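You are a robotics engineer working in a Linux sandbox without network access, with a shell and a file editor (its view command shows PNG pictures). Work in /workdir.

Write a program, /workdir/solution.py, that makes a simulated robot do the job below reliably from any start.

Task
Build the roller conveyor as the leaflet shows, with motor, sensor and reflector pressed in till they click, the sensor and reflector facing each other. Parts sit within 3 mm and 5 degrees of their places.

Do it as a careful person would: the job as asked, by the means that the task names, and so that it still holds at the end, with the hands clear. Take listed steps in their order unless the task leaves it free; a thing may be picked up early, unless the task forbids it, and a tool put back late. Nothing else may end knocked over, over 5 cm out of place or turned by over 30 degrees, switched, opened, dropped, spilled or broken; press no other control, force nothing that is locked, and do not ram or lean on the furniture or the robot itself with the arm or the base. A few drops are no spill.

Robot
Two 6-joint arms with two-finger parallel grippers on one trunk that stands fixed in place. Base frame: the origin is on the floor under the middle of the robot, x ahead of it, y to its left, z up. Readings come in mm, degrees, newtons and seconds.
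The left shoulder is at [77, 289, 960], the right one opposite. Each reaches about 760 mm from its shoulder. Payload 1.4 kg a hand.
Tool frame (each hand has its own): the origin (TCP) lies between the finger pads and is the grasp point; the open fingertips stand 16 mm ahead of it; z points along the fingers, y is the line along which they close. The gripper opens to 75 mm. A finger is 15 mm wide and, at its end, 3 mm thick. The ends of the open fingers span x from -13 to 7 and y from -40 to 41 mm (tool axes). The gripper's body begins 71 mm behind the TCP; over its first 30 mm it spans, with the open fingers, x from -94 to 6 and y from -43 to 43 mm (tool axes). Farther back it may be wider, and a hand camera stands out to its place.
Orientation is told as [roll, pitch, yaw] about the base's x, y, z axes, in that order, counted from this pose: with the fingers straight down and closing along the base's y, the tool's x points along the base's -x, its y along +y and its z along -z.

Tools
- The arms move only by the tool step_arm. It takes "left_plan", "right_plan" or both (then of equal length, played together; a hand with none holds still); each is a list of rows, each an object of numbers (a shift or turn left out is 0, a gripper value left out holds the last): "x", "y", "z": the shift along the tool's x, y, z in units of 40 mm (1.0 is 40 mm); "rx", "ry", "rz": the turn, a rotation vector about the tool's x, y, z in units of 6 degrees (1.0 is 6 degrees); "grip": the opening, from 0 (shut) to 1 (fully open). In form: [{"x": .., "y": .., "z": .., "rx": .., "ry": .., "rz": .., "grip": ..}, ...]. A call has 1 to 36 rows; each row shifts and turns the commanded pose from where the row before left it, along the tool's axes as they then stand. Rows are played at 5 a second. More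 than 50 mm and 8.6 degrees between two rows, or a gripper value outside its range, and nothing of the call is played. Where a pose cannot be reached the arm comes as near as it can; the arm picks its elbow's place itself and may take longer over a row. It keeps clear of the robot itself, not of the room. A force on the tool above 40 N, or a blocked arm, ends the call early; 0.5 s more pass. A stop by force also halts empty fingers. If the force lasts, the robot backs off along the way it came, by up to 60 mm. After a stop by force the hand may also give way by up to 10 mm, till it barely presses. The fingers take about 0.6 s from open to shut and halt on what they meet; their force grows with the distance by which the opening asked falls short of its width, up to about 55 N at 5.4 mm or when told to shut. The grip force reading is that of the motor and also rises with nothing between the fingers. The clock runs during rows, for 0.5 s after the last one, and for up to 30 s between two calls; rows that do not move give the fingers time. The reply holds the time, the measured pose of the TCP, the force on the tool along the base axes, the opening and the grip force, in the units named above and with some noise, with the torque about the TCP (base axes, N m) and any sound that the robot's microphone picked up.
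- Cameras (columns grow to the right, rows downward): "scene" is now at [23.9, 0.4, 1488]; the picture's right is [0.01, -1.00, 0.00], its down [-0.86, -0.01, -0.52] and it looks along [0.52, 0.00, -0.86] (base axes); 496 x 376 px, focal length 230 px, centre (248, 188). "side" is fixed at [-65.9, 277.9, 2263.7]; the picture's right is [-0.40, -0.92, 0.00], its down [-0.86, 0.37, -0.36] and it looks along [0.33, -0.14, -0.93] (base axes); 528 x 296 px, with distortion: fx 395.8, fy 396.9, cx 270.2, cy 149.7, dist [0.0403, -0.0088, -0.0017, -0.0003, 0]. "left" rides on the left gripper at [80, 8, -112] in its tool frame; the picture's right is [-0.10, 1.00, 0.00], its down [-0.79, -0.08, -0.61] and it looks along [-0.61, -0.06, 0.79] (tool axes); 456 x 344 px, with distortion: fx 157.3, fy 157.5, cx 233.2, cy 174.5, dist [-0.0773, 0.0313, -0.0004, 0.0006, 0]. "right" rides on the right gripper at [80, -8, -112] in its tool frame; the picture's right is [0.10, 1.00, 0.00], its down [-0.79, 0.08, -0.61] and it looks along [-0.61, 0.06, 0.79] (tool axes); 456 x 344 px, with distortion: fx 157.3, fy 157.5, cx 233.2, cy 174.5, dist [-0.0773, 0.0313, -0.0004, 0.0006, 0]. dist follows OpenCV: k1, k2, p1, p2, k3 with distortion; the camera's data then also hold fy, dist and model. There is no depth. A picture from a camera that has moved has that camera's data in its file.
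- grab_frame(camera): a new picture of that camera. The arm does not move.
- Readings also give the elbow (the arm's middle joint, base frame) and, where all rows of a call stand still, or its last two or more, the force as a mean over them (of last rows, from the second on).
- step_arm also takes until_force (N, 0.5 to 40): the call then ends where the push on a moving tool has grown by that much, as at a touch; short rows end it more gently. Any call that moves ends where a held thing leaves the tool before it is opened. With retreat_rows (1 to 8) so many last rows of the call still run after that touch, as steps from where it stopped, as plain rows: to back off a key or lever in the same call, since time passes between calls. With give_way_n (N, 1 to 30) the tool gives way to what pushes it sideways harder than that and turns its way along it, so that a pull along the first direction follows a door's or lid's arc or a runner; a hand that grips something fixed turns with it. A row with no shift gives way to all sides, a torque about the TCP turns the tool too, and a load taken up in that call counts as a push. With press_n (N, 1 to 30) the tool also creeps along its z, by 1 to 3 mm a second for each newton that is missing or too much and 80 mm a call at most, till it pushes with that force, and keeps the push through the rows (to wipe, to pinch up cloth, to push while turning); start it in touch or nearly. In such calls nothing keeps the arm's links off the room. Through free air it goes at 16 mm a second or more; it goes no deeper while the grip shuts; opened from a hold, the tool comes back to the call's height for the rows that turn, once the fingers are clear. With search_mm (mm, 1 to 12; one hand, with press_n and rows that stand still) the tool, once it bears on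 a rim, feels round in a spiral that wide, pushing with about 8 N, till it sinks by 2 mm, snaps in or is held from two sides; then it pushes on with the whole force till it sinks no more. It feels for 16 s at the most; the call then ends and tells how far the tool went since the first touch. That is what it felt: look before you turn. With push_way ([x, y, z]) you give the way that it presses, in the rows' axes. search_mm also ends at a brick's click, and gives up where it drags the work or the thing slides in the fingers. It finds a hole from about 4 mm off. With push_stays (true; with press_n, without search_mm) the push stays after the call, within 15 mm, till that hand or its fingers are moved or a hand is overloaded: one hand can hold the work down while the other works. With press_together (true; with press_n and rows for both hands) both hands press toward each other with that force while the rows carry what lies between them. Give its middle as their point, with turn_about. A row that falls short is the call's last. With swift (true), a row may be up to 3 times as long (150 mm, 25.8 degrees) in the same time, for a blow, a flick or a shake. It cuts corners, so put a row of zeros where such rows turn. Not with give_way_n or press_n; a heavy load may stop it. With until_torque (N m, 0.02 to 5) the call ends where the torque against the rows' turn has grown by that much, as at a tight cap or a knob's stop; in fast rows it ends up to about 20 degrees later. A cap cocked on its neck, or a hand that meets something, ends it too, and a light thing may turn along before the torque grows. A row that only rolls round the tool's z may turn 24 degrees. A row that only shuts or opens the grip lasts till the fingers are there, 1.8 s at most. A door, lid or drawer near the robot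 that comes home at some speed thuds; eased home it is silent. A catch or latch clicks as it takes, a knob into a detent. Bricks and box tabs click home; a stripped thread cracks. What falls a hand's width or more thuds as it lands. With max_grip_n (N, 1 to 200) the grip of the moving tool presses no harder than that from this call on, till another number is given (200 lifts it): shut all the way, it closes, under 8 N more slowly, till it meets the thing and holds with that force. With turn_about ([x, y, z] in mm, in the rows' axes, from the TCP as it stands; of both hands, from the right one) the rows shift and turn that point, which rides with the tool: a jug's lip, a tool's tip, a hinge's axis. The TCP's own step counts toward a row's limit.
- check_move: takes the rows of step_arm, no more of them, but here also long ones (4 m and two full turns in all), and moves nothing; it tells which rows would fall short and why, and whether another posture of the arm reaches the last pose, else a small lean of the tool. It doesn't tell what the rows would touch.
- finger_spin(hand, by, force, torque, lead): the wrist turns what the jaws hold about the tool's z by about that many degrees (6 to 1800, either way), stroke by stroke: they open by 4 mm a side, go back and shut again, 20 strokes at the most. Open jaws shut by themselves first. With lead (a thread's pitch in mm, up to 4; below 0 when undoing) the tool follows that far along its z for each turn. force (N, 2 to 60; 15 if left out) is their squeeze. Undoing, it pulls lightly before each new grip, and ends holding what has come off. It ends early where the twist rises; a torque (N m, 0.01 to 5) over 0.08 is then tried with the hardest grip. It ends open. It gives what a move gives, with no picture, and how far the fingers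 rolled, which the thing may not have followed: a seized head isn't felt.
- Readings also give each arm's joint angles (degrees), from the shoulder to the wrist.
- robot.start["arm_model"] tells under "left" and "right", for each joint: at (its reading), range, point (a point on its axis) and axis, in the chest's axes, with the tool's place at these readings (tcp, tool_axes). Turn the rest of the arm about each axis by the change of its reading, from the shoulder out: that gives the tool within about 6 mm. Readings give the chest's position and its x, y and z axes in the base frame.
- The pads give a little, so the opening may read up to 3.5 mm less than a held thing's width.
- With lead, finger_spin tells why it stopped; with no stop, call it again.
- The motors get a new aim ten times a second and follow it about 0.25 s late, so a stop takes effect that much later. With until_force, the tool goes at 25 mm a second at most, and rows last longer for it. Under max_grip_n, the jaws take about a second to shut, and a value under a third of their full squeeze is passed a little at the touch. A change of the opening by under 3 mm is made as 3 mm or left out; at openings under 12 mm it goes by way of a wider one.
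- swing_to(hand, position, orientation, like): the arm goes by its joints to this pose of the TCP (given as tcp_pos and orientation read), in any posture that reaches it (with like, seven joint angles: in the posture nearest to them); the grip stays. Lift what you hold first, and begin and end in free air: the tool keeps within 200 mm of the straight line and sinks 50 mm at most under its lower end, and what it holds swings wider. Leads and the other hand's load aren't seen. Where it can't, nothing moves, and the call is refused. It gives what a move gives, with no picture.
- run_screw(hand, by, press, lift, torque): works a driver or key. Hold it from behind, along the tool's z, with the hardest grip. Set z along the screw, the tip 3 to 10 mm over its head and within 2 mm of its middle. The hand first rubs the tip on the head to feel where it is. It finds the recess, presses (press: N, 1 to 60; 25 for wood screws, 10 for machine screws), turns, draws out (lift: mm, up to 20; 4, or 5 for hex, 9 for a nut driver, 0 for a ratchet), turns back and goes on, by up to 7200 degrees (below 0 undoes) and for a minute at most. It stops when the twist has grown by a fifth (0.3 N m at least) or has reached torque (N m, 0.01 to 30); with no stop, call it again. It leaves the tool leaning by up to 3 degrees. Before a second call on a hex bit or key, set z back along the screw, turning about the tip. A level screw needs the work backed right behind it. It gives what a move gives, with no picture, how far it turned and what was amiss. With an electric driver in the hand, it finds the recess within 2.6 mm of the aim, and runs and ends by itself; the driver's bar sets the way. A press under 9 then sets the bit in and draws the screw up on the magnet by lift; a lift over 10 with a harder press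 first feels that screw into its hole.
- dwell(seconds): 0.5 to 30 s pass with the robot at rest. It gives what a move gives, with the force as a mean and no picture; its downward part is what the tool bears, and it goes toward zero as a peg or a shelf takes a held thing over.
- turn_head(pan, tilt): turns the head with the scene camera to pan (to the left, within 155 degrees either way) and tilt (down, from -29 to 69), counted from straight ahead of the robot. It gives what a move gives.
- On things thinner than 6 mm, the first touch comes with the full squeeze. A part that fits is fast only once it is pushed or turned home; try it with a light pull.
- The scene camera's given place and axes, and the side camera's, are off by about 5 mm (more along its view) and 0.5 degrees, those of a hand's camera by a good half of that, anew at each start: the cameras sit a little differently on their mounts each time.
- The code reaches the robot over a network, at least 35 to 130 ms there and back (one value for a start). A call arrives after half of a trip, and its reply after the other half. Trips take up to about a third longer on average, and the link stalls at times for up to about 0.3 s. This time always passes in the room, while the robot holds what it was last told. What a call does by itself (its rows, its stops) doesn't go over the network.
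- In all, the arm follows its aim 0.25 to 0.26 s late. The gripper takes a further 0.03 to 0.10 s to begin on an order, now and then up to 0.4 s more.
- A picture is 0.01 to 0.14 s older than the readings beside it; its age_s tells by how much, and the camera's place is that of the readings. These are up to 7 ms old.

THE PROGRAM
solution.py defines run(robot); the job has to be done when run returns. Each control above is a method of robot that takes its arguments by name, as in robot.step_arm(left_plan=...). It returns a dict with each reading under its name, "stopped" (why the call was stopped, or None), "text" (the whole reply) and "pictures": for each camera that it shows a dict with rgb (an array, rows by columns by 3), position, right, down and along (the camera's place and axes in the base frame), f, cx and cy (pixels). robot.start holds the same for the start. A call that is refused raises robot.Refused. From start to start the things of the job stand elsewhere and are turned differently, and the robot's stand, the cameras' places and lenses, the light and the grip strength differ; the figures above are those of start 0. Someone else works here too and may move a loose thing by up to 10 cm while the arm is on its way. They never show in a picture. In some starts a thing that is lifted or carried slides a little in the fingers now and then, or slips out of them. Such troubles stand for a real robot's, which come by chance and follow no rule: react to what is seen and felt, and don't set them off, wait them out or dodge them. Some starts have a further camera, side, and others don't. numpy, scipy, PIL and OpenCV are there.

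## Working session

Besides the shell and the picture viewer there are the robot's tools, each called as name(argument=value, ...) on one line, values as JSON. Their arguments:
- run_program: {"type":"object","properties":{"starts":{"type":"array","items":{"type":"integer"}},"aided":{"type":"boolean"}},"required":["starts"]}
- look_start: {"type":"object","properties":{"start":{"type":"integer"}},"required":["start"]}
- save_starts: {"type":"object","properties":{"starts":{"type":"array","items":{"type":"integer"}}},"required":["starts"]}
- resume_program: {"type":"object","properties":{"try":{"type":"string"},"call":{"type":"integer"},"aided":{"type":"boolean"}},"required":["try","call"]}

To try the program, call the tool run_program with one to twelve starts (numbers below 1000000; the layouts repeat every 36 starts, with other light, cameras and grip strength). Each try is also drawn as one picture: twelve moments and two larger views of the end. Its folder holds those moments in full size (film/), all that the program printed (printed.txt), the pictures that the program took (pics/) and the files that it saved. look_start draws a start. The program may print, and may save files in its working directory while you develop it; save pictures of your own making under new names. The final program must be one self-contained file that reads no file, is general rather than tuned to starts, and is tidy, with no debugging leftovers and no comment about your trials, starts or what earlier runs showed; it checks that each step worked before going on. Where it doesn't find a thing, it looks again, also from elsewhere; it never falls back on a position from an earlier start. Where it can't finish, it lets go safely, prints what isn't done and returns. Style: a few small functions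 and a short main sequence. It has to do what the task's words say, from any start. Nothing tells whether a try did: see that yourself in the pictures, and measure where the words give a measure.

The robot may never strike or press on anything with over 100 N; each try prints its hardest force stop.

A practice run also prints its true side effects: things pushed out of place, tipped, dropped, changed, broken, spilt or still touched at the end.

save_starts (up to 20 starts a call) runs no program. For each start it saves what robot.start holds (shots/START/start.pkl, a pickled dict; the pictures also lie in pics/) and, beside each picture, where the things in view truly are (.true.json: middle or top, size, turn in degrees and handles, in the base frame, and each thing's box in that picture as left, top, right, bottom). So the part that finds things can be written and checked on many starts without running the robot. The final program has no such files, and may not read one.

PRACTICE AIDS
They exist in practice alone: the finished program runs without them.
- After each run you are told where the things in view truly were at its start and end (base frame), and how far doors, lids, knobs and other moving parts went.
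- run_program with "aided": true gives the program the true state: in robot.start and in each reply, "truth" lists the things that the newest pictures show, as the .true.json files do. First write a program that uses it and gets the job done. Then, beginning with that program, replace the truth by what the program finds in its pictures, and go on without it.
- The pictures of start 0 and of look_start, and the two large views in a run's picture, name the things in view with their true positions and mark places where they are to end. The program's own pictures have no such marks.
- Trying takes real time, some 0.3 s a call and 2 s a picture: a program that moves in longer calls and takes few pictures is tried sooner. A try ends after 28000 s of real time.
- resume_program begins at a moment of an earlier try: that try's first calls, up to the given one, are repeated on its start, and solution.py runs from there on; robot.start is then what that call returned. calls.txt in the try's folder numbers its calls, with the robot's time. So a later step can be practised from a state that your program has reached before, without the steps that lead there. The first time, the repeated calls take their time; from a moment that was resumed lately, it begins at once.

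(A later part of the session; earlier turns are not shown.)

```bash
cd /workdir; cat src/p4_plan.py src/p5_vision.py
```

```text
# ---------------------------------------------------------------- where a hand can go

FINGER = [(14.5, -7, 3), (8, -12, 4.3), (0, -16, 5.7), (-11, -24, 7.7), (-23, -35, 12.5), (-36, -49, 18), (-48, -72, 23)]
SWEPT = 6.0                                      # room, in mm, that the bulky parts of an arm keep


def finger_balls(opening):
    """Balls [x, y, z, radius] that fill the fingers; FINGER holds their z, back edge and thickness."""
    balls = np.array([(x, side, z, thick / 2) for z, back, thick in FINGER for side in (-1, 1)
                      for x in np.linspace(back + thick / 2, 5.5 - thick / 2, int((5 - back) / max(thick, 7)) + 2)])
    balls = np.tile(balls, np.shape(opening) + (1, 1))
    balls[..., 1] *= np.expand_dims(opening, -1) / 2 + balls[..., 3]
    return balls


BODY_BALLS = np.array([(x, y, z, 13) for x in range(-84, 0, 20) for y in (-32, -11, 11, 32) for z in (-68, -92)]
                      + [(80, 0, -112, 20), (55, 0, -120, 14), (30, 0, -120, 14), (-44, 0, -130, 45)], float)
BULKY = 7 + len(BODY_BALLS)                      # so many of an arm's balls are not its fingers'


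def moved(T, balls):
    centres = apply(T, balls[..., :3])
    return np.concatenate([centres, np.broadcast_to(balls[..., 3:], centres.shape[:-1] + (1,))], -1)


def arm_balls(chain, q, opening):
    """Balls that fill the arm from the elbow to the fingertips."""
    F = chain.frames(q)
    links = [moved(F[..., 2, :, :], np.array([(x, 0, 60.0, 45) for x in range(60, 250, 45)])),
             moved(F[..., 4, :, :], np.array([(0, 0, 0.0, 42), (45, 0, 0, 38)])), moved(F[..., 6, :, :], BODY_BALLS)]
    links = np.concatenate(links, -2) + [0, 0, 0, SWEPT]
    return np.concatenate([links, moved(F[..., 6, :, :], finger_balls(opening))], -2)


def clearance(balls, things, floor=TABLE):
    """The least gap from each set of balls to the table and these things, if it is under 60 mm."""
    P, r = balls[..., :3].reshape(-1, 3), balls[..., 3].ravel()
    gaps = np.minimum(P[:, 2] - floor - r, 60)
    for thing in things:
        local, bulk = apply(inv(thing.pose), P), thing.kind.bulk
        reach = (np.abs(bulk[:, :3]) + bulk[:, 3:6] + bulk[:, 6:]).max(0)
        near = np.flatnonzero((np.abs(local) - reach).max(1) - r < gaps)
        for box in bulk:
            d = np.abs(local[near] - box[:3]) - box[3:6]
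            gaps[near] = np.minimum(gaps[near], norm(np.maximum(d, 0), axis=1) + np.minimum(d.max(1), 0) - box[6] - r[near])
    return gaps.reshape(balls.shape[:-1]).min(-1)


def screened(eyes, points, things):
    """The share of these points that the things' bulk hides from each eye."""
    hidden = np.zeros((len(eyes), len(points)), bool)
    for thing in things:
        a, b = apply(inv(thing.pose), eyes)[:, None], apply(inv(thing.pose), points)
        for box in thing.kind.bulk:
            t = np.array([(box[:3] + side * (box[3:6] + 0.8 * box[6]) - a) / (b - a + 1e-9) for side in (-1, 1)])
            hidden |= np.maximum(t.min(0).max(-1), 0) < np.minimum(t.max(0).min(-1), 0.98)
    return hidden.mean(1)


def strain(chain, q):
    """Grows as joints come near their limits or the arm gets straight; infinite beyond."""
    low = np.maximum(chain.low + 5, [-100, -35, -66, -180, -70, -180])
    room = np.minimum(q - low, np.minimum(chain.high - 5, [100, 100, 80, 0, 70, 180]) - q)
    cost = (np.maximum(1 - room / 18, 0) ** 2).sum(-1) * 4 + (q[..., 5] / 120) ** 2 / 2
    return np.where((room > 0).all(-1), cost, np.inf)


def effort(chain, poses, openings, things, safety=0.8):
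    """The cost of having the tool at these poses: strain, and nearness to things."""
    q = chain.solve(poses).reshape(-1, 6)
    openings = np.broadcast_to(openings, poses.shape[:-2]).ravel()
    cost = strain(chain, q)
    reached = np.flatnonzero(np.isfinite(cost))
    shaky = [t for t in things if t.kind in (FRAME, STOP, SENSOR, REFLECTOR) and not t.fitted]
    for some in np.split(reached, range(500, len(reached), 500)):
        balls = arm_balls(chain, q[some], openings[some])
        gaps = clearance(balls, things)
        cost[some] += np.where(gaps > safety, 3 * np.maximum(1 - (gaps - safety) / 4.2, 0) ** 2, np.inf)
        rising = np.concatenate([balls[gaps > safety, :BULKY] + [0, 0, rise, 0] for rise in (0, 25)], 1)
        cost[some[gaps > safety]] += 12 * np.maximum(1 - clearance(rising, shaky, 0) / 22, 0) ** 2
    return cost.reshape(poses.shape[:-2])


# ---------------------------------------------------------------- which grasp takes a part to its place

REGRASP = 6.0                                    # the cost of setting a part down again

Take = namedtuple('Take', 'cost arm grasp tool opening')


def opened(width, margin):
    return np.minimum(width + 2 * margin, 75)


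def best_take(chains, part, after, things):
    """The cheapest way to grasp the part, given what each arm and grasp will cost afterwards."""
    kind, best = part.kind, Take(np.inf, 0, 0, None, None)
    exact = part.pose @ kind.grips
    pads = exact @ shift(z=PAD)
    about = flat(*pads[:, :3, 3].T, np.degrees(np.arctan2(pads[:, 0, 1], -pads[:, 1, 1])))
    drawbacks = kind.costs + 8 * screened((exact @ shift(80, 0, -112))[:, :3, 3], part.spots(), things)
    np.add.at(drawbacks, part.failed, 3)
    for lean, skew, extra in kind.slack:
        tools = about @ turn('z', skew) @ turn('x', lean) @ inv(about) @ exact
        for (arm, chain), (margin, penalty) in itertools.product(enumerate(chains), ((10, 0), (5, 1))):
            cost = after[arm] + drawbacks + extra + penalty
            worth = np.flatnonzero(cost < best.cost)
            wide = opened(kind.widths[worth], margin + abs(skew) / 3 + abs(lean) / 5)
            cost = cost[worth] + effort(chain, tools[worth], wide, things + [part])
            if (cost < best.cost).any():
                i = cost.argmin()
                best = Take(cost[i], arm, worth[i], tools[worth[i]], wide[i])
    return best


def put_costs(chains, kind, places, things):
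    """The cost of letting go at each of these poses of the part, by place, arm and grasp."""
    return np.stack([effort(chain, places[:, None] @ kind.grips, opened(kind.widths, 4), things) for chain in chains], 1)


def free_places(part, things, count=6):
    """Poses in which the part could be set down, spread over the free table."""
    x, y = (v.ravel() for v in np.mgrid[250:521:15, -480:481:15])
    gaps = clearance(np.stack([x, y, 0 * x + TABLE + 10, 0 * x + 80], -1)[:, None], things, 0)
    spots = []
    for _ in range(count):
        best = gaps.argmax()
        spots.append((x[best], y[best]))
        gaps = np.where(np.hypot(x - x[best], y - y[best]) < 120, -np.inf, gaps)
    rests = [r for r in part.kind.rests if r[2, 2] > 0.9 or norm(r[2, :3] - part.pose[2, :3]) < 0.5]
    places = np.array([flat(*spot, TABLE, yaw) @ rest for spot in spots for rest in rests for yaw in range(0, 360, 30)])
    return places[clearance(moved(places, part.kind.balls), things, 0) > 15]


def detours(chains, part, seated, things):
    """Poses for letting go of the part over the table, and the cost of going on from each in one or two moves."""
    kind, spots = part.kind, free_places(part, things)
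    again = put_costs(chains, kind, spots, things) + kind.costs + REGRASP
    onward = (again + seated).min((1, 2))
    places = np.concatenate([spots @ tip for tip, _ in kind.tips])
    extra = np.repeat([cost for _, cost in kind.tips], len(spots))
    puts = put_costs(chains, kind, places, things) + extra[:, None, None]
    twice = (again + (puts + np.tile(onward, len(kind.tips))[:, None, None]).min(0)).min((1, 2))
    onward = np.tile(np.minimum(onward, twice), len(kind.tips))
    return places, onward + extra, (puts + onward[:, None, None]).min(0)


def plan_take(chains, part, seats, things):
    """The grasp to begin with: one that also suits a seat, or else one that leads there by way of the table."""
    seated = put_costs(chains, part.kind, seats, things).min(0)
    take = best_take(chains, part, seated, things)
    if take.cost > REGRASP + 3:
        take = best_take(chains, part, np.minimum(seated, detours(chains, part, seated, things)[2]), things)
    return take
# ---------------------------------------------------------------- fitting shapes to the edges in pictures

def camera_pose(picture):
    u, _, v = np.linalg.svd(np.array([picture[k] for k in ('right', 'down', 'along')]).T)
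    T = shift(*picture['position'])
    T[:3, :3] = u @ v
    return T


class View:
    """A picture with its camera, and a mask of the pixels that show the room."""

    def __init__(self, picture):
        self.rgb, self.pose = picture['rgb'], camera_pose(picture)
        self.f = np.array([picture['f'], picture.get('fy', picture['f'])])
        self.centre = np.array([picture['cx'], picture['cy']]) - 0.5
        self.dist = np.array(picture.get('dist', np.zeros(5)), float)
        self.light = cv2.GaussianBlur(255 * (self.rgb.astype(np.float32) / 255) ** 2, (0, 0), 0.6)
        rows, columns = np.indices(self.rgb.shape[:2])
        self.mask = np.uint8(norm((np.dstack([columns, rows]) - self.centre) / self.f, axis=2) < 1.25)
        self.mask[:3] = self.mask[-3:] = self.mask[:, :3] = self.mask[:, -3:] = 0

    def pixels(self, points, pose=None):
        x, y, z = np.moveaxis(apply(inv(self.pose if pose is None else pose), points), -1, 0)
        x, y = np.clip(np.array([x, y]) / np.maximum(z, 1e-3), -9, 9)
        r = np.minimum(x * x + y * y, 4)
        k1, k2, p1, p2, k3 = self.dist
        g = 1 + r * (k1 + r * (k2 + r * k3))
        return np.stack([x * g + 2 * p1 * x * y + p2 * (r + 2 * x * x),
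                         y * g + p1 * (r + 2 * y * y) + 2 * p2 * x * y], -1) * self.f + self.centre

    def outline(self, points, mask, value=0, grow=2):
        """Paint the outline of a convex body into a mask."""
        hull = cv2.convexHull(self.pixels(points).round().astype(np.int32))
        cv2.fillConvexPoly(mask, hull, value)
        cv2.polylines(mask, [hull], True, value, 2 * grow + 1)

    def cover(self, balls):
        """Mask out what lies behind these balls."""
        star = np.array(list(itertools.product((-1, 0, 1), repeat=3)))
        star = star / np.maximum(norm(star, axis=1), 1)[:, None]
        for ball in balls[apply(inv(self.pose), balls[:, :3])[:, 2] > balls[:, 3] + 10]:
            self.outline(ball[:3] + (ball[3] + 2) * star, self.mask, grow=1)


def sample(image, pixels, how=cv2.INTER_LINEAR):
    grid = np.atleast_3d(pixels.T).T if pixels.ndim == 2 else pixels
    values = cv2.remap(image, np.ascontiguousarray(grid, np.float32), None, how) if pixels.size else image[:1, :0]
    return values[0] if pixels.ndim == 2 else values


def unhidden(view, points, things):
    """Which of these points the camera can see past the hand and the things."""
    seen = sample(view.mask, view.pixels(points), cv2.INTER_NEAREST) > 0
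    for thing in things:
        shape, back = thing.kind.shape, inv(thing.pose)
        eye, local = (back @ view.pose)[:3, 3], apply(back, points)
        rays = (local - eye) / norm(local - eye, axis=1)[:, None]
        near = np.flatnonzero(seen & (norm(np.cross(rays, shape.middle - eye), axis=1) < shape.radius))
        if len(near):
            seen[near] = ~shape.hides(eye, local[near])
    return seen


Edges = namedtuple('Edges', 'points tangents lengths sizes')


def visible_edges(view, group, others=()):
    """The edge points of a group of things that show in a view. Creases count less than outlines."""
    rows = []
    for thing in group:
        shape = thing.kind.shape
        a, b = (((inv(thing.pose) @ view.pose)[:3, 3] - shape.points) * shape.normals).sum(-1)
        shown = np.where(shape.smooth, a * b < 0, (a > 0) | (b > 0))
        rows.append(np.c_[apply(thing.pose, shape.points), shape.tangents @ thing.pose[:3, :3].T, shape.lengths,
                          np.where((a * b < 0) | shape.drawn, 1, 0.3)][shown])
    rows = np.concatenate(rows)
    rows = rows[unhidden(view, rows[:, :3], [*group, *others])]
    return Edges(rows[:, :3], rows[:, 3:6], rows[:, 6], rows[:, 7])


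def nearest_edge(view, pixels, normals, blur):
    """How far along each normal the likeliest edge lies, and how far to trust it."""
    steps = np.arange(-int(2.5 * blur + 2), int(2.5 * blur + 2) + 0.1, 0.5)
    lines, aside = pixels[:, None] + steps[:, None] * normals[:, None], normals[:, None, ::-1] * [-1.2, 1.2]
    light = sum(sample(view.light, lines + k * aside) for k in (-1, 0, 1)) / 3
    slope = norm(light[:, 2:] - light[:, :-2], axis=2) / 1.73
    a, b, c = slope[:, :-2], slope[:, 1:-1], slope[:, 2:]
    peak = (b > a) & (b >= c)
    offsets = steps[2:-2] + 0.25 * peak * (c - a) / np.maximum(2 * b - a - c, 1e-6)
    contrast = b / (2 * light[:, 2:-2].mean(2) + 12.5)
    trust = peak * contrast ** 2 / (contrast ** 2 + 0.035 ** 2) * np.exp(-0.5 * (offsets / blur) ** 2)
    rank = trust * np.sqrt(contrast)
    best = np.arange(len(rank)), rank.argmax(1)
    return offsets[best], trust[best] * rank[best] / (rank.sum(1) + 1e-9)


Match = namedtuple('Match', 'slopes offsets weights size')


def match(view, edges, motion, frame, blur):
    """Compare edge points, moved by a motion, with the picture. Slopes are pixels per twist of the moved frame."""
    if not len(edges.points):
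        return Match(np.zeros((0, 6)), np.zeros(0), np.zeros(0), 0.0)
    local, frame = apply(inv(frame), edges.points), motion @ frame
    pixels = view.pixels(apply(frame, local + 0.1 * np.eye(4)[:, None, 1:]))
    pixels, slopes = pixels[0], np.moveaxis(pixels[1:] - pixels[0], 0, -1) * 10
    along = (slopes @ (edges.tangents @ (inv(motion) @ frame)[:3, :3])[..., None])[..., 0]
    scale = norm(along, axis=1) + 1e-9
    normals = along[:, ::-1] * [1, -1] / scale[:, None]
    offsets, trust = nearest_edge(view, pixels, normals, blur)
    across, sizes = (normals[:, None] @ slopes)[:, 0], edges.sizes * np.minimum(scale * edges.lengths / 3, 1.5)
    return Match(np.c_[across, np.cross(local, across)], offsets, trust * sizes, sizes.sum())


Fit = namedtuple('Fit', 'motion quality size information')
COARSE, FINE = (5, 5, 3.5, 3.5, 2.5, 2, 1.4, 1, 1), (2, 1.4, 1.4, 1, 1, 1)


def doubt(view, frame):
    """The covariance that remains however many edges one view matches: mostly of the distance."""
    sight = np.r_[(inv(frame) @ view.pose)[:3, 3], 0, 0, 0]
    return np.diag(np.repeat([0.3, 0.017], 3) ** 2) + np.outer(sight, sight) * 0.02 ** 2


def fit(views, group, frame, leeway, blurs=FINE, others=(), edges=None, wary=False):
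    """The motion that lays a group of things onto their edges in the views.

    The leeway tells how far, in mm and degrees along the axes of the frame, the group is likely to be off."""
    prior, state = np.diag(1 / (np.array(leeway) * np.repeat([1, np.pi / 180], 3)) ** 2), np.eye(4)
    edges = edges or [visible_edges(view, group, others) for view in views]
    for blur in blurs:
        matches = [match(view, e, frame @ state @ inv(frame), frame, blur) for view, e in zip(views, edges)]
        information, pull = np.zeros((6, 6)), -prior @ untwist(state)
        for view, m in zip(views, matches):
            weighted = m.slopes.T * m.weights / blur ** 2
            weighted = np.linalg.solve(np.eye(6) + wary * weighted @ m.slopes @ doubt(view, frame), weighted)
            information, pull = information + weighted @ m.slopes, pull + weighted @ m.offsets
        state = state @ twist(np.linalg.solve(information + prior, pull))
    size = sum(m.size for m in matches)
    return Fit(frame @ state @ inv(frame), sum(m.weights.sum() for m in matches) / (size + 1e-9), size, information)
```

```bash
cd /workdir; cat src/p6_hand.py src/p8_cell.py
```

```text
# ---------------------------------------------------------------- an arm with its camera

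def finger_edges(opening):
    """Points on the fingers' outlines, in the tool's frame."""
    rows = []
    for a, b, count in (((4.9, 2.9, 16), (5.3, 7.7, -11.3), 6), ((5.3, 7.7, -11.3), (5.4, 22.9, -48), 10),
                        ((-12.2, -0.14, 8.8), (-49, 1.9, -32), 12)):
        for side in (1, -1):
            ends = (np.array([a, b]) + [0, opening / 2, 0]) * [1, side, 1]
            step = (ends[1] - ends[0]) / count
            rows += [np.r_[ends[0] + (k + 0.5) * step, step / norm(step), norm(step), 1] for k in range(count)]
    rows = np.array(rows)
    return Edges(rows[:, :3], rows[:, 3:6], rows[:, 6], rows[:, 7])


Bulk = namedtuple('Bulk', 'bulk')
SHOULDER, WRIST = np.eye(6)[[1, 5]]
SCATTER = np.array([0.08, 0.15, 0.18, 0.14, 0.08, 0.08])     # degrees by which a joint misses a small move


class Arm(Drive):
    """An arm whose readings are corrected by what its camera has seen. Poses and joints here are the true ones."""

    def __init__(self, robot, side):
        super().__init__(robot, side)
        self.chain = Chain(robot.start, side)
        self.mount = inv(self.model.pose(self.reading)) @ camera_pose(robot.start['pictures'][side])
        self.errors = np.zeros(24)    # joint offsets, their sag under the arm's weight, camera's and base's misplacement
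        self.table = None            # the table's colour to this camera
        self.load = None             # the thing in the hand
        self.hold = None             # its pose in the tool's frame
        self.partner = None          # the other arm

    def true_joints(self, q, errors=None):
        errors = self.errors if errors is None else errors
        weight = self.model.levers(q, (self.model.pose(q) @ shift(-40, 0, -90))[..., :3, 3])[..., 2]
        return q + errors[:6] + errors[6:12] * weight / 400

    def camera(self, q, errors=None):
        errors = self.errors if errors is None else errors
        base = self.model.place @ twist(errors[18:]) @ inv(self.model.place)
        return base @ self.model.pose(self.true_joints(q, errors)) @ twist(errors[12:18]) @ self.mount

    def as_read(self, joints):
        q = joints - self.errors[:6]
        return q + joints - self.true_joints(q)

    @property
    def joints(self):
        return self.true_joints(self.q)

    @property
    def pose(self):
        return self.chain.pose(self.joints)

    @property
    def held(self):
        return self.pose @ self.hold

    def balls(self, postures):
        return arm_balls(self.chain, np.array(postures), np.full(len(postures), self.width + 2))

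    def body(self, postures, margin=0):
        """The room that this arm takes up in some postures, as a thing for the other arm to keep clear of."""
        upper = moved(self.chain.frames(postures[0])[1], np.array([(0, 0, z, 55.0) for z in (90, 180, 264)]))
        balls = np.r_[upper, self.balls(postures)[:, np.r_[:BULKY, BULKY:115:4]].reshape(-1, 4)]
        return Thing(Bulk(np.c_[balls[:, :3], 0 * balls[:, :3], balls[:, 3] + margin]), np.eye(4))

    def look(self):
        """A view from the hand's camera, with both hands masked out."""
        view = View(self.robot.grab_frame(camera=self.side)['pictures'][self.side])
        q = self.model.solve(view.pose @ inv(self.mount))
        self.accept(q if np.abs(q - self.reading).max() < 3 else self.reading)
        view.q, view.opening, view.pose = self.q, self.width, self.camera(self.q)
        for side in (1, -1):
            finger = [(x, side * (self.width / 2 + y), z) for z, back, thick in [(16, -6, 3)] + FINGER[3:] + [(-58, -94, 26)]
                      for x in (back, 5.5) for y in (0, thick)]
            view.outline(apply(self.pose, np.array(finger)), view.mask, grow=1)
        view.outline(apply(self.pose, box('black', (-94, 8), 46, (-101, -55)).corners), view.mask)
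        view.cover(self.partner.balls([self.partner.joints])[0])
        return view

    def joints_for(self, poses):
        joints = self.chain.solve(np.array(poses))
        if np.isnan(joints).any():
            raise Trouble(f'the {self.side} arm does not reach')
        return joints

    def glide(self, poses, bend=None):
        """Move the tool through these poses."""
        self.follow(self.as_read(np.array(paced([self.joints, *self.joints_for(poses)], 3))), bend=bend)

    def pressing(self, force):
        """The bend of the joints that makes the held part push with this force."""
        return self.bend(np.array(force, float), self.hold[:3, 3])

    def miss(self, goal, point):
        """The twist, about a point, that is still wanting to a pose."""
        return untwist(shift(*-point) @ goal @ inv(self.pose) @ shift(*point))

    def nudge(self, goal, point, within, arms, way=(0, 0, 1)):
        """Move the tool towards a pose, as judged at a point, with those joints that are worth their scatter.

        Turns count with the arms as levers; a miss along the way on which the tool will come down counts little.
        Return False if it is near enough already."""
        scale = np.diag([1, 1, 0.5 if way[2] == 1 else 0.2, *arms])
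        scale[:2, 2] = -np.divide(way[:2], way[2])
        levers, miss = scale @ self.chain.levers(self.joints, point).T * np.pi / 180, scale @ self.miss(goal, point)
        if norm(miss) < within:
            return False
        options = []
        for used in np.array(list(itertools.product((0, 1), repeat=6))[1:]):
            step = np.linalg.lstsq(levers * used, miss, rcond=None)[0]
            options.append((norm(levers @ step - miss) ** 2 + norm(levers * used * SCATTER) ** 2, step))
        self.follow(paced([self.q, self.q + min(options, key=lambda option: option[0])[1]], 3))
        note('nudge', miss[:3], miss[3:], list(min(options, key=lambda option: option[0])[1]))  #dbg
        return True

    def settle(self, goal, within, arms=(20, 20, 20)):
        for _ in range(3):
            self.nudge(goal, goal[:3, 3], within, arms)

    def rub(self, force):
        """Press the held part down while a growing sideways force circles round, so that it finds its way in."""
        angles, sizes = np.arange(30) * 0.63, np.r_[np.linspace(1, 2.6, 27), 1.5, 0.5, 0]
        self.push(*[self.pressing((size * np.cos(a), size * np.sin(a), -force)) + WRIST * size * np.sin(1.5 * a) / 3
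                    for a, size in zip(angles, sizes)])

    def dip(self, depth, point):
        """Lower a point on the tool by the shoulder alone. The other joints stay stuck, so the way is exact."""
        angle = np.degrees(-depth / self.chain.levers(self.joints, point)[1, 2])
        self.follow(np.linspace(self.q, self.q + SHOULDER * angle, 5)[1:], bend=0)

    def over(self, tool, height):
        """The pose at a height over a tool pose, drawn in if need be."""
        return self.chain.pose(self.raised(self.joints_for(tool), tool[2, 3] + height)[-1]) if height > 0 else shift(z=height) @ tool

    def rise(self, height, opening=None):
        path = self.raised(self.joints, self.pose[2, 3] + height)
        self.follow(self.as_read(np.array(paced(path, 3))), opening)

    def raised(self, joints, height):
        """Postures that lift the tool straight up to a height, drawn in as far as the arm's length asks."""
        T, path = self.chain.pose(joints), [joints]
        inward = self.chain.base[:2] - T[:2, 3]
        pulls = np.outer(np.arange(0, 200, 3), inward / norm(inward)).T
        for rise in np.linspace(0, height - T[2, 3], max(0, int(np.ceil((height - T[2, 3]) / 35))) + 1)[1:]:
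            options = self.chain.solve(shift(*pulls, rise) @ T)
            path += list(np.clip(options[options[:, 2] > min(joints[2], -60)][:1], self.chain.low + 4, self.chain.high - 4))
        return path

    def tucked(self, joints):
        T = shift(*self.chain.base[:2], 0) @ turn('z', joints[0]) @ flat(340, 0, TABLE + 250, joints[5] * -1) @ DOWN
        return self.chain.solve(T)

    def route(self, goal, things):
        """The lowest way to these joints on which the arm and its load keep clear of all things."""
        options = [(height, ()) for height in (0, 90, 140, 190, 250)] + [(250, tucks) for tucks in ((0,), (1,), (0, 1))]
        best, partner = (-np.inf, None), self.partner.body([self.partner.joints])
        for height, tucks in options:
            up, down = self.raised(self.joints, TABLE + height), self.raised(goal, TABLE + height)[::-1]
            corners = [up[-1]] + [self.tucked((self.joints, goal)[i]) for i in tucks] + [down[0]]
            across = np.concatenate([np.linspace(a, b, int(np.abs(b - a).max() / 1.5) + 2)
                                     for a, b in zip(corners, corners[1:])])
            room = np.minimum(clearance(self.balls(across), things),
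                              clearance(self.balls([*up, *across[::2], *down]), [partner], 0).min())
            if self.load:
                room = np.minimum(room, clearance(moved(self.chain.pose(across) @ self.hold, self.load.kind.balls), things))
            if room.min() > best[0]:
                best = room.min(), paced(up, 5) + paced(corners) + paced(down, 5)
            if room.min() > 35:
                break
        if best[0] < 0:
            raise Trouble(f'no clear way for the {self.side} arm')
        return best[1]

    def travel(self, pose, things, opening=None):
        self.bias = self.bias * (0.2 if gap(self.pose, pose)[0] > 200 else 1)
        self.follow(self.as_read(np.array(self.route(self.joints_for(pose), things))), opening)

    def rest_pose(self):
        side = np.sign(self.chain.base[1])
        return flat(200, 560 * side, 980, 60 * side) @ DOWN


def viewpoint(arm, points, distance, things, screens, swivel=0, slant=20, safety=25, across=None):
    """A clear and easy tool pose from which the camera sees some points past the screens, and its cost.

    The view is to come from a side (swivel), or else to cross another line of sight."""
    target = points.mean(0)
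    heading = np.degrees(np.arctan2(*(target - arm.chain.base)[1::-1]))
    yaw, pitch, aim, scale = (v.ravel() for v in np.meshgrid(range(-90, 91, 15), range(-56, 33, 8), (2, 12, 22), (1, 1.2, 1.5, 1.9)))
    eye = shift(*arm.mount[:3, 3]) @ turn('y', -aim) @ shift(z=distance * scale)
    poses = shift(*target) @ turn('z', heading + yaw) @ turn('y', pitch) @ DOWN @ shift(*-eye[:, :3, 3].T)
    eyes = (poses @ arm.mount)[:, :3, 3]
    if across is None:
        cost = ((aim - pitch - slant) / 15) ** 2 + ((yaw - swivel) / 35) ** 2 + 10 * (scale - 1)
    else:
        cost = ((aim - pitch - slant) / 25) ** 2 + 12 * ((eyes - target) @ across / (distance * scale)) ** 2 + 5 * (scale - 1)
    cost += ((aim - 14) / 15) ** 2 + strain(arm.chain, arm.chain.solve(poses))
    best = np.inf, 0
    for some in np.split(np.argsort(cost), range(200, len(cost), 200)):
        if cost[some[0]] < best[0]:
            total = cost[some] + effort(arm.chain, poses[some], 75, things, safety) + 12 * screened(eyes[some], points, screens)
            best = min(best, (total.min(), some[total.argmin()]))
    return poses[best[1]], best[0]


# ---------------------------------------------------------------- calibration on the bed

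ERROR_MEANS = np.r_[np.zeros(7), -0.25, -0.2, -0.6, -1.2, np.zeros(9), -3, 0, -0.014, 0]
ERROR_SPREADS = np.r_[1.5, 0.8, 0.8, 2.5, 2.5, 2.5, 0.01, 0.2, 0.25, 0.3, 0.8, 0.01,
                      3, 3, 3, 0.004, 0.004, 0.004, 11, 9, 3, 0.006, 0.006, 1e-4]

Sighting = namedtuple('Sighting', 'q relative root')     # joints as read, the bed from the camera, and its weight


def root_of(information):
    return np.linalg.cholesky(information + 1e-9 * np.eye(6)).T


def sight_bed(view, bed, others):
    """Where the camera sees the bed, when the arm may still be some degrees off."""
    leeway, eye, fits = (15, 15, 15, 4, 4, 4), view.pose, []
    for a, b in sorted(itertools.product(range(-9, 10, 3), repeat=2), key=norm):
        view.pose = eye @ turn('x', a) @ turn('y', b)
        found = fit([view], [bed], bed.pose, leeway, COARSE, others)
        fits.append((found.quality * found.size, inv(found.motion) @ view.pose))
        if found.quality > 0.65 and found.size > 100:
            break
    view.pose = max(fits, key=lambda f: f[0])[1]
    found = fit([view], [bed], bed.pose, leeway, FINE, others)
    view.pose = inv(found.motion) @ view.pose
    return Sighting(view.q, inv(view.pose) @ bed.pose, root_of(found.information)) if found.quality > 0.55 else None


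def sight_fingers(arm, views):
    """How the camera sits on the hand, from the fingers' outlines: a twist and its weight."""
    views = [copy.copy(view) for view in views]
    for view in views:
        view.pose = arm.mount
    found = fit(views, [], np.eye(4), (2, 2, 3, 0.25, 0.25, 0.25), COARSE[2:] + FINE[3:],
                edges=[finger_edges(view.opening) for view in views])
    return untwist(inv(found.motion)), root_of(found.information) * np.sqrt(3 / len(views))


def calibrate(arm, sightings, fingers, bed):
    """Set the arm's errors so that it puts the bed where that is, from every viewpoint."""
    def misfit(errors):
        cameras = arm.camera(np.array([s.q for s in sightings]), errors)
        rows = [0.5 * s.root @ untwist(inv(camera @ s.relative) @ bed.pose) for s, camera in zip(sightings, cameras)]
        return np.concatenate(rows + [fingers[1] @ (errors[12:18] - fingers[0]), (errors - ERROR_MEANS) / ERROR_SPREADS])

    slopes = np.array([misfit(arm.errors + step) for step in np.diag(ERROR_SPREADS) / 100] - misfit(arm.errors)).T * 100
    for _ in range(8):
        rest = misfit(arm.errors)
        pull = slopes.T / np.sqrt(1 + (rest / 2) ** 2)
        arm.errors = arm.errors - ERROR_SPREADS * np.linalg.solve(pull @ slopes, pull @ rest)
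    arm.chain.place = arm.model.place @ twist(arm.errors[18:])


BED_VIEWS = [(360, 0, 20), (300, 60, 40), (300, -60, 40), (270, 70, 0), (270, -70, 0), (250, 0, 45), (250, 0, -5),
             (230, 90, 22), (230, -90, 22)]      # distance, swivel and slant


def learn_arm(arm, bed, things):
    """Look at the bed from all sides and calibrate the arm."""
    views, sightings = [], []
    for distance, swivel, slant in BED_VIEWS:
        pose, cost = viewpoint(arm, bed.middle[None], distance, things, [], swivel, slant, 20 if len(sightings) > 1 else 50)
        if np.isfinite(cost):
            arm.travel(pose, things)
            views.append(arm.look())
            sighting = sight_bed(views[-1], bed, [t for t in things if t is not bed])
            if sighting:
                sightings.append(sighting)
                calibrate(arm, sightings, sight_fingers(arm, views), bed)
    if len(sightings) < 4:
        raise Trouble(f'the {arm.side} camera does not find the bed')
    arm.table = table_colour(views)



# ---------------------------------------------------------------- keeping track of the table

STOCK = {BED: 1, LEAFLET: 1, RAIL: 2, CRADLE: 1, STAND: 1, STOP: 1, SENSOR: 1, REFLECTOR: 1, FRAME: 2, ROLLER: 4,
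         DRIVE_ROLLER: 1, MOTOR: 1}


class Cell:
    """The arms, and all that is known to lie on the table."""

    def __init__(self, robot):
        self.robot, self.rim = robot, None
        self.arms = [Arm(robot, side) for side in ('left', 'right')]
        self.arms[0].partner, self.arms[1].partner = self.arms[::-1]
        self.things = [Thing(MOUNT, shift(z=820))]

    @property
    def chains(self):
        return [arm.chain for arm in self.arms]

    @property
    def bed(self):
        return next(t for t in self.things if t.kind is BED)

    @property
    def assembly(self):
        return [t for t in self.things if t.kind is BED or t.fitted]

    def besides(self, *things):
        return [t for t in self.things if t not in things]

    def lacking(self):
        return [kind for kind, count in STOCK.items() if sum(t.kind is kind for t in self.things) < count]

    def use(self, arm=None):
        """Park every arm but this one."""
        for other in self.arms:
            if other is not arm and gap(other.pose, other.rest_pose())[0] > 40:
                other.travel(other.rest_pose(), self.things)
        return arm

    def look(self, arm):
        view = arm.look()
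        balance(view, arm.table)
        return view

    def look_at(self, arm, points, distance, swivel=0, part=None):
        """A view of some points, or None if the arm has no way to get one."""
        pose, cost = viewpoint(arm, points, distance, self.things, self.besides(part), swivel)
        if np.isfinite(cost):
            self.use(arm).travel(pose, self.things, 75)
            return self.look(arm)

    def overview(self, pan=0):
        self.use()
        self.robot.turn_head(pan=pan, tilt=60)
        view = View(self.robot.grab_frame(camera='scene')['pictures']['scene'])
        balance(view, table_colour([view]))
        self.rim = table_rim(view) if self.rim is None else self.rim
        return view

    def gather(self, views, demands):
        """Add the lacking things that the views show, the clearest first."""
        for demand, kind in itertools.product(demands, STOCK):
            while kind in self.lacking():
                thing, score = find(views, kind, WORK_AREA, self.rim, self.things)
                note('find', kind.name, demand, score, thing.middle, truth=thing)  #dbg
                if score < demand:
                    break
                self.things.append(thing)

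    def blind_spots(self, views):
        """Points over the free table, the one that the views have shown least first."""
        points = grid(WORK_AREA + [(40, 80), (-60, -80)], 15, TABLE + 15).reshape(-1, 3)
        points = points[clearance(np.c_[points, np.zeros(len(points))][:, None], rivals(ROLLER, self.things), 0) > 10]
        seen = sum(unhidden(v, points, self.things) * (v.f[0] / norm(points - v.pose[:3, 3], axis=1)) ** 2 for v in views)
        near = np.exp(-(norm(points[:, None, :2] - points[None, :, :2], axis=2) / 30) ** 2)
        return points[np.argsort(-near @ (1 / (seen + 0.03)))]

    def complete(self):
        """Search the table, from ever new viewpoints, till no thing is lacking."""
        if not self.lacking():
            return
        views, tried = [self.overview()], []
        self.gather(views, (0.8, 0.65))
        while self.lacking() and len(tried) < 16:
            spot = next(p for p in self.blind_spots(views) if all(norm(p - other) > 90 for other in tried))
            tried.append(spot)
            view = self.look_at(self.arms[int(spot[1] < 0)], spot + np.c_[circle(0, 0, 25, 8), np.zeros(8)], 290, (0, 45, -45)[len(tried) % 3])
            note('spot', spot, view is not None)  #dbg
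            if view:
                views.append(view)
                self.gather([views[0], view], (0.7, 0.55))
        if set(self.lacking()) - set(HOLDERS):
            raise Trouble('not found: ' + ', '.join(kind.name for kind in self.lacking()))

    def refresh(self, view, part):
        """Measure a part and its neighbours anew. Those that have gone are looked for nearby, else count as lacking."""
        def nearness(thing):
            return norm(thing.middle - part.middle) - thing.kind.shape.radius

        for thing in sorted(self.besides(*self.assembly), key=lambda t: t is not part):
            kind, others = thing.kind, self.besides(thing)
            shown = unhidden(view, apply(thing.pose, kind.shape.points[::4]), others).mean()
            if thing is not part and (kind in (MOUNT, LEAFLET) or nearness(thing) > 130 or shown < 0.7):
                continue
            found, score = examine(view, kind, thing.pose, others)
            if score < 0.6:
                area = thing.middle[:2] + np.array([[-130], [130]])
                found, score = max((found, score), find([view], kind, area, self.rim, others), key=lambda f: f[1])
            note('refresh', kind.name, shown, score, distance(kind, thing.pose, found.pose), truth=found)  #dbg
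            if distance(kind, thing.pose, found.pose) > 20:
                thing.votes = 0.0
            thing.pose = found.pose
            if score < 0.4:
                self.things.remove(thing)
            elif thing is part:
                orient(view, part, others)


def get_to_know(cell):
    """Find the things from above, calibrate both arms on the bed, and search for what is still lacking."""
    for arm in cell.arms:
        arm.swing(arm.model.solve(arm.rest_pose()))
    for pan in (0, 15, -15):
        if set(cell.lacking()) & {BED, LEAFLET, SENSOR, REFLECTOR}:
            cell.gather([cell.overview(pan)], (0.8, 0.65))
    if set(cell.lacking()) & {BED, LEAFLET}:
        raise Trouble('the bed and the leaflet are not both in sight')
    for arm in cell.arms:
        learn_arm(cell.use(arm), cell.bed, cell.things)
    cell.complete()
```

```bash
cd /workdir; cat src/p9_work.py
```

```text
# ---------------------------------------------------------------- handling the parts

Step = namedtuple('Step', 'kind seat entries tilt')      # entries: the heights over its seat at which a part may catch
STEPS = ([Step(MOTOR, flat(-80, 0, 0, 90), [4.6], 4.5)]
         + [Step(FRAME, flat(0, 46, 0, 0), [34, 12.6], 0), Step(FRAME, flat(0, -46, 0, 180), [12.6], 0)]
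         + [Step(ROLLER if x > -80 else DRIVE_ROLLER, flat(x, 0, 45.2, 90), [24.6, 15], 0) for x in SLOTS]
         + [Step(RAIL, flat(0, y, 58.8, 0), [11], 0) for y in (46, -46)]
         + [Step(STOP, flat(106, 0, 28.7, 90), [30, 15], 0),
            Step(SENSOR, flat(40, -88, 0, 90), [12.2], 7), Step(REFLECTOR, flat(40, 88, 0, -90), [12.2], 7)])
HOVER = 50                               # the height over its seat at which a part is clear of all
ATTEMPTS = 6


def seats_of(cell, step):
    """The poses in which a part is at home. Those that rest on the frames follow the frames' play."""
    seat = cell.bed.pose @ step.seat
    plays = [untwist(inv(seat) @ t.pose @ inv(cell.bed.pose @ t.seat) @ seat) for t in cell.assembly
             if t.kind is FRAME and step.seat[2, 3] > 0 and abs(t.seat[1, 3] - step.seat[1, 3]) < 50]
    if plays:
        seat = seat @ twist(np.mean(plays, 0) * [1, 1, 0, 0, 0, 1])
    rolls = LEANS if step.kind in (ROLLER, DRIVE_ROLLER) else [0]
    return np.array([seat @ turn('z', 180 * half) @ turn('x', roll) for half in {0, step.kind.half_turn} for roll in rolls])


def hover_over(arm, tool, least, opening, things):
    """Travel to the lowest pose over this one that leaves room all round."""
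    poses = np.array([arm.over(tool, height) for height in np.linspace(least, 160, 5)])
    room = clearance(arm_balls(arm.chain, arm.joints_for(poses), np.full(5, opening)), things)
    arm.travel(poses[np.minimum(room, 12).argmax()], things, None if arm.load else opening)


def lower(arm, tool, height, bend=None):
    """Move straight to a height over a tool pose."""
    arm.glide([arm.over(tool, h) for h in np.linspace(arm.pose[2, 3] - tool[2, 3], height, 4)[1:]], bend)


def choose(cell, step):
    """Take a close look at the handiest part for a step, and plan how to grasp it."""
    seats = seats_of(cell, step)
    seated = put_costs(cell.chains, step.kind, seats, cell.things).min(0)
    parts = [t for t in cell.things if t.kind is step.kind and not t.fitted]
    takes = [best_take(cell.chains, t, np.minimum(seated, REGRASP + 3), cell.besides(t)) for t in parts]
    part, take = min(zip(parts, takes), key=lambda pair: pair[1].cost)
    for arm in cell.arms[::-1] if take.arm else cell.arms:
        view = cell.look_at(arm, part.spots(), 170 + part.kind.shape.radius / 2, part=part)
        if view:
            cell.refresh(view, part)
            break
    if set(cell.lacking()) - set(HOLDERS):
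        raise Trouble('something has been moved')
    take = plan_take(cell.chains, part, seats, cell.besides(part))
    note('take', part.kind.name, take.cost, take.arm, take.grasp, take.opening)  #dbg
    if take.tool is None:
        raise Trouble(f'no way to grasp the {part.kind.name}')
    return part, take


def close_in(cell, arm, part, take):
    """Bring the open fingers round a part, looking as the hand comes down."""
    expected, planned = part.pose, inv(part.pose) @ take.tool
    hover_over(arm, take.tool, 65, take.opening, cell.things)
    views = [cell.look(arm)]
    cell.refresh(views[0], part)
    if part not in cell.things or norm(apply(part.pose, part.kind.shape.corners) - apply(expected, part.kind.shape.corners), axis=1).max() > 22:
        raise Trouble(f'the {part.kind.name} is not where it was')
    for height in (30, 0):
        tool = part.pose @ planned
        lower(arm, tool, height)
        arm.settle(arm.over(tool, height), 2.2)
        views.append(cell.look(arm))
        for some in (views[-1:], views):
            found = fit(some, [part], shift(*part.middle), (3, 3, 2, 0.5, 0.5, 3), COARSE[2:], cell.besides(part), wary=len(some) > 1)
            note('close', height, found.quality, found.size, untwist(shift(*-part.middle) @ found.motion @ shift(*part.middle)), view=(views[-1], [part]) if len(some) == 1 else None)  #dbg
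            if found.quality < 0.3:
                raise Trouble(f'the {part.kind.name} is not where it was')
        part.pose = found.motion @ part.pose
    if orient(views[-1], part, cell.besides(part)):
        raise Trouble(f'the {part.kind.name} lies another way round')
    tool = part.pose @ planned
    arm.settle(tool, 2)
    return tool


def pick(cell, part, take):
    """Grasp a part, lift it, and see how it sits in the fingers."""
    arm, kind = cell.use(cell.arms[take.arm]), part.kind
    tool = close_in(cell, arm, part, take)
    for _ in range(2):
        slack = untwist(inv(arm.pose) @ tool) * [1, 0, 1, 0, 1, 0]
        arm.grip(0)
        note('gripped', arm.width, kind.widths[take.grasp], arm.miss(tool, tool[:3, 3]))  #dbg
        if -5 < arm.width - kind.widths[take.grasp] < 2:
            break
        arm.grip(take.opening)
        arm.settle(shift(z=3) @ arm.pose, 0.8)
    else:
        part.failed.append(take.grasp)
        raise Trouble(f'the {kind.name} is not in the fingers as it should be')
    part.failed = []
    cell.things.remove(part)
    arm.load, arm.hold = part, twist(slack) @ inv(kind.grips[take.grasp])
    arm.rise(45)
    sight_load(arm, [cell.look(arm)], cell.things, 1.5)
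    return arm


def sight_load(arm, views, others, sideways, tool=None):
    """Measure how the part sits between the pads, where it may have slid down or swung round."""
    tool, part = arm.pose if tool is None else tool, arm.load
    frame, part.pose = tool @ shift(z=PAD) @ turn('y', np.degrees(np.arctan2(-tool[2, 0], -tool[2, 2]))), tool @ arm.hold
    found = fit(views, [part], frame, (sideways, 0.7, 3, 0.7, 3, 0.7), COARSE[1:] + FINE[-1:], others, wary=True)
    note('load', found.quality, found.size, untwist(inv(frame) @ found.motion @ frame), arm.width, view=(views[0], [Thing(part.kind, found.motion @ part.pose)]))  #dbg
    if found.quality < 0.25:
        raise Trouble(f'the {part.kind.name} does not show in the fingers')
    part.pose = found.motion @ part.pose
    arm.hold = inv(tool) @ part.pose


def let_go(cell, arm):
    part, arm.load = arm.load, None
    cell.things.append(part)
    arm.relax()
    arm.grip(opened(arm.width + 1.5, 4))
    arm.rise(50)


def set_down(cell, arm, place):
    """Lower the held part onto the table till it touches, and let go."""
    hover_over(arm, place @ inv(arm.hold), 35, arm.width, cell.things)
    sight_load(arm, [cell.look(arm)], cell.things, 0.3)
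    tool = place @ inv(arm.hold)
    lower(arm, tool, 6)
    arm.settle(shift(z=5) @ tool, 2, (40, 40, 50))
    for depth in (2, 6, 10):
        lower(arm, tool, -depth, 0)
        note('down', depth, arm.miss(tool, tool[:3, 3]))  #dbg
        if arm.pose[2, 3] > tool[2, 3] - depth + 3:
            break
    arm.load.pose = rested(arm.load.kind, place, [])
    let_go(cell, arm)


def watch(cell, arm, seat, slant):
    """Bring the other arm's camera to see the held part over its seat from the side. Return the arms that see it."""
    tools = shift(z=np.array([30, 10, 80])) @ seat @ inv(arm.hold)
    postures = [arm.joints, *np.where(np.isnan(arm.chain.solve(tools)), arm.joints, arm.chain.solve(tools))]
    part = Thing(arm.load.kind, tools[0] @ arm.hold)
    sight, things = part.middle - (tools[0] @ arm.mount)[:3, 3], [*cell.things, Thing(part.kind, arm.held)]
    pose, cost = viewpoint(arm.partner, part.spots(24), 215, things + [arm.body(postures, 25)],
                           cell.things + [arm.body(postures[1:2])], slant=slant, across=sight / norm(sight))
    eye = part.middle - (pose @ arm.partner.mount)[:3, 3]  #dbg
    note('watch', cost, norm(eye), np.degrees(np.arccos(eye @ sight / norm(eye) / norm(sight))))  #dbg
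    if np.isinf(cost):
        return [arm]
    arm.partner.travel(pose, things, 75)
    return [arm, arm.partner]


def sight_assembly(cell, arm, part):
    """A view that is set right by the assembly in it, and the motion from the arm's world to the true one."""
    view, assembly = cell.look(arm), cell.assembly
    found = fit([view], assembly, shift(*part.middle), (4, 4, 4, 1, 1, 1), COARSE[1:], [part, *cell.besides(part, *assembly)])
    note('view', found.quality, found.size, untwist(shift(*-part.middle) @ found.motion @ shift(*part.middle)))  #dbg
    if found.quality < 0.35:
        raise Trouble('the bed is not where it was')
    view.pose = inv(found.motion) @ view.pose
    return view, inv(found.motion)


def measure_play(cell, views, part):
    """Find where the frames stand within the play of their pins."""
    for frame in [t for t in cell.assembly if t.kind is FRAME]:
        frame.pose = seat = cell.bed.pose @ frame.seat
        frame.pose = fit(views, [frame], seat, (1, 1, 0.1, 0.2, 0.1, 0.5), FINE, [part, *cell.besides(part, frame)]).motion @ seat


class Fitting:
    """Puts the part that an arm holds into one of a step's seats."""

    def __init__(self, cell, arm, step, index):
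        self.cell, self.arm, self.step, self.index = cell, arm, step, index
        self.part, self.seat, self.arms = arm.load, seats_of(cell, step)[index], [arm]
        arm.clicked = False

    def locate(self):
        """Measure where the seat lies for this arm."""
        self.part.pose = self.arm.held
        view, motion = sight_assembly(self.cell, self.arm, self.part)
        self.seat = inv(motion) @ seats_of(self.cell, self.step)[self.index]
        note('bed', self.offset(), view=(view, [Thing(self.part.kind, motion @ self.arm.held)] + self.cell.assembly))  #dbg
        return view, motion

    def sight(self):
        """Measure the seat, and with both cameras the part in the fingers."""
        view, motion = self.locate()
        views = [view] + [sight_assembly(self.cell, other, self.part)[0] for other in self.arms[1:]]
        measure_play(self.cell, views, self.part)
        sight_load(self.arm, views, self.cell.things, 3 if len(views) > 1 else 0.3, motion @ self.arm.pose)
        self.seat = inv(motion) @ seats_of(self.cell, self.step)[self.index]
        note('both', self.offset(), view=(views[-1], [self.part] + self.cell.assembly))  #dbg

    def offset(self):  #dbg
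        return untwist(inv(self.seat) @ self.arm.held)  #dbg
  #dbg
    def heights(self):
        """How far the part's corners are above their places."""
        corners = self.part.kind.shape.corners
        return apply(self.arm.held, corners)[:, 2] - apply(self.seat, corners)[:, 2]

    def dip(self, offset, entry, room):
        """Hold the part at an offset with some room over an entry, so that the shoulder alone swings it in, and do that."""
        arm, length = self.arm, self.part.kind.shape.corners[:, 0].max()
        for round_ in range(8):
            goal = shift(z=entry) @ self.seat @ offset
            joints, point = arm.joints_for(goal @ inv(arm.hold)), goal[:3, 3]
            way = arm.chain.levers(joints, point)[1, :3]
            over = arm.chain.pose(joints + SHOULDER * np.degrees(room / way[2]))
            if gap(arm.pose, over)[0] > 10:
                lower(arm, over, 0)
            elif not arm.nudge(over, point, 0.7 + 0.1 * round_, np.maximum(np.array([0.25, 0.25, 0.6]) * length, 15), way):
                break
            self.locate()
        note('aimed', arm.miss(over, point), way / way[2], round_)  #dbg
        arm.dip(self.heights().mean() - entry + 6, point)
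        note('dipped', entry, self.offset())  #dbg

    def passed(self, entry):
        return self.heights().max() < entry - 2.5

    def drop_in(self, attempt):
        """Lower the part into its seat, on later attempts a little aside."""
        arm, entries = self.arm, self.step.entries
        offset = shift(*np.array([np.cos(2.4 * attempt), np.sin(2.4 * attempt)]) * 0.7 * np.sqrt(attempt // 2))
        for above, entry in zip([99] + entries, entries):
            if not self.passed(entry):
                self.dip(offset, entry, min(above - entry - 4, 8))
                self.locate()
            if not self.passed(entry):
                arm.rub(4)
                self.locate()
                note('rubbed', entry, self.offset())  #dbg
            if not self.passed(entry):
                return False
        for _ in range(2):
            arm.push(arm.pressing((0, 0, -3)))
        self.sight()
        note('seated', self.heights().min(), self.heights().max())  #dbg
        return self.heights().mean() < 0.4 * entries[-1] and self.heights().max() < 0.6 * entries[-1]

    def slide_in(self, attempt):
        """Set the part's foot down with a corner in its socket, slide it into that corner, stand it up and press."""
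        arm, entry, corners = self.arm, self.step.entries[0], np.array([45, 135, 225, 315])
        offsets = turn('z', corners) @ shift(-4) @ turn('y', self.step.tilt) @ turn('z', -corners)
        ways = (self.seat @ turn('z', corners))[:, :3, 0]
        cost = effort(arm.chain, shift(z=entry) @ self.seat @ offsets @ inv(arm.hold), arm.width, self.cell.things, 0)
        cost -= ways @ (self.seat[:3, 3] - arm.chain.base) / 125
        best = np.argsort(cost)[attempt // 2 % max(1, min(np.isfinite(cost).sum(), 3))]
        note('corner', cost, best)  #dbg
        self.dip(offsets[best], entry, 8)
        arm.glide([shift(*ways[best] * mm) @ arm.pose for mm in (3, 6, 9)], arm.pressing(ways[best] - [0, 0, 2.5]))
        note('slid', self.offset())  #dbg
        if norm((arm.held - self.seat)[:2, 3]) > 7:
            return False
        upright = untwist(inv(arm.held) @ shift(*arm.held[:3, 3] - self.seat[:3, 3]) @ self.seat)
        arm.glide([arm.held @ twist(share * upright) @ inv(arm.hold) for share in (0.33, 0.67, 1)],
                  arm.pressing(ways[best] - [0, 0, 3]))
        note('upright', self.offset())  #dbg
        arm.push(arm.pressing((0, 0, -4)))
        self.locate()
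        if self.heights().mean() > 7:
            arm.rub(4)
            self.locate()
        note('sunk', self.heights().min(), self.heights().max())  #dbg
        return self.heights().mean() < 7 and self.press_home(24 if attempt < 3 else 30)

    def press_home(self, limit):
        """Press on the part, harder and harder, till it clicks."""
        for force in range(12, limit + 1, 6):
            with contextlib.suppress(Trouble):
                if not self.arm.clicked:
                    self.arm.push(self.arm.pressing((0, 0, -force)))
                    note('press', force, self.offset())  #dbg
        return self.arm.clicked

    def insert(self):
        """Get the part in. Where it stays on a rim, lift it, look anew and try again."""
        arm = self.arm
        hover_over(arm, self.seat @ inv(arm.hold), HOVER, arm.width, self.cell.things)
        for attempt in range(ATTEMPTS):
            self.arms = watch(self.cell, arm, self.seat, (50, 20, 70)[attempt % 3])
            self.sight()
            if (self.slide_in if self.step.tilt else self.drop_in)(attempt):
                return
            arm.relax()
            arm.rise(HOVER - self.heights().mean())
        raise Trouble(f'the {self.part.kind.name} does not go in')

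    def check(self):
        """Measure the part that has been let go against the bed, and count it as fitted if it is at home."""
        cell, part = self.cell, self.part
        part.pose = seat = seats_of(cell, self.step)[self.index]
        views = [sight_assembly(cell, arm, part)[0] for arm in self.arms]
        found = fit(views, [part], seat, (2, 2, 2, 2, 2, 2), COARSE[2:], cell.besides(part), wary=True)
        part.seat = inv(cell.bed.pose) @ seat
        part.fitted = self.arm.clicked or found.quality > 0.3 and distance(part.kind, found.motion @ seat, seat) < 7
        part.pose = seat if part.fitted else found.motion @ seat
        note('check', part.fitted, found.quality, found.size, untwist(inv(seat) @ found.motion @ seat), view=(views[-1], [part] + cell.assembly))  #dbg


def deliver(cell, arm, step):
    """Take the held part to its seat, or to a place on the table from which a better grasp leads there."""
    part, seats = arm.load, seats_of(cell, step)
    tool, opening = inv(arm.hold), opened(arm.width, 4)
    direct = effort(arm.chain, seats @ tool, opening, cell.things, 0)
    cell.use(arm)
    if direct.min() > REGRASP:
        seated = put_costs(cell.chains, part.kind, seats, cell.things).min(0)
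        places, onward, _ = detours(cell.chains, part, seated, cell.things)
        indirect = onward + effort(arm.chain, places @ tool, opening, cell.things, 0)
        note('detour', direct.min(), indirect.min())  #dbg
        if indirect.min() < direct.min():
            return set_down(cell, arm, places[indirect.argmin()])
    if np.isinf(direct.min()):
        raise Trouble(f'no way to put the {part.kind.name} down')
    fitting = Fitting(cell, arm, step, direct.argmin())
    fitting.insert()
    let_go(cell, arm)
    fitting.check()


def recover(cell):
    """After a mishap: get the hands up, and keep in them only what is really there."""
    for arm in cell.arms:
        if arm.pose[2, 3] < TABLE + 130:
            arm.relax()
            if not arm.load and arm.width < 70:
                arm.grip(opened(arm.width, 5))
            arm.rise(60)
        if arm.load:
            arm.grip(0)
        if arm.load and arm.width < 1.5:
            arm.load.pose, arm.load.votes = rested(arm.load.kind, arm.held, cell.things), 0.0
            cell.things.append(arm.load)
            arm.load = None


def install(cell, step):
    goal = len(cell.assembly) + 1
    for _ in range(10):
        try:
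            arm = next((arm for arm in cell.arms if arm.load), None)
            if not arm:
                cell.complete()
                arm = pick(cell, *choose(cell, step))
            deliver(cell, arm, step)
        except Trouble as trouble:
            print('trying again:', trouble)
            note('TROUBLE', trouble)  #dbg
            recover(cell)
        if len(cell.assembly) == goal:
            return
    raise Trouble(f'the {step.kind.name} is not in its place')


def run(robot):
    cell = Cell(robot)
    try:
        get_to_know(cell)
        for step in STEPS:
            install(cell, step)
        print('the conveyor is built')
    except Trouble as trouble:
        print('not finished:', trouble)
    cell.use()
```

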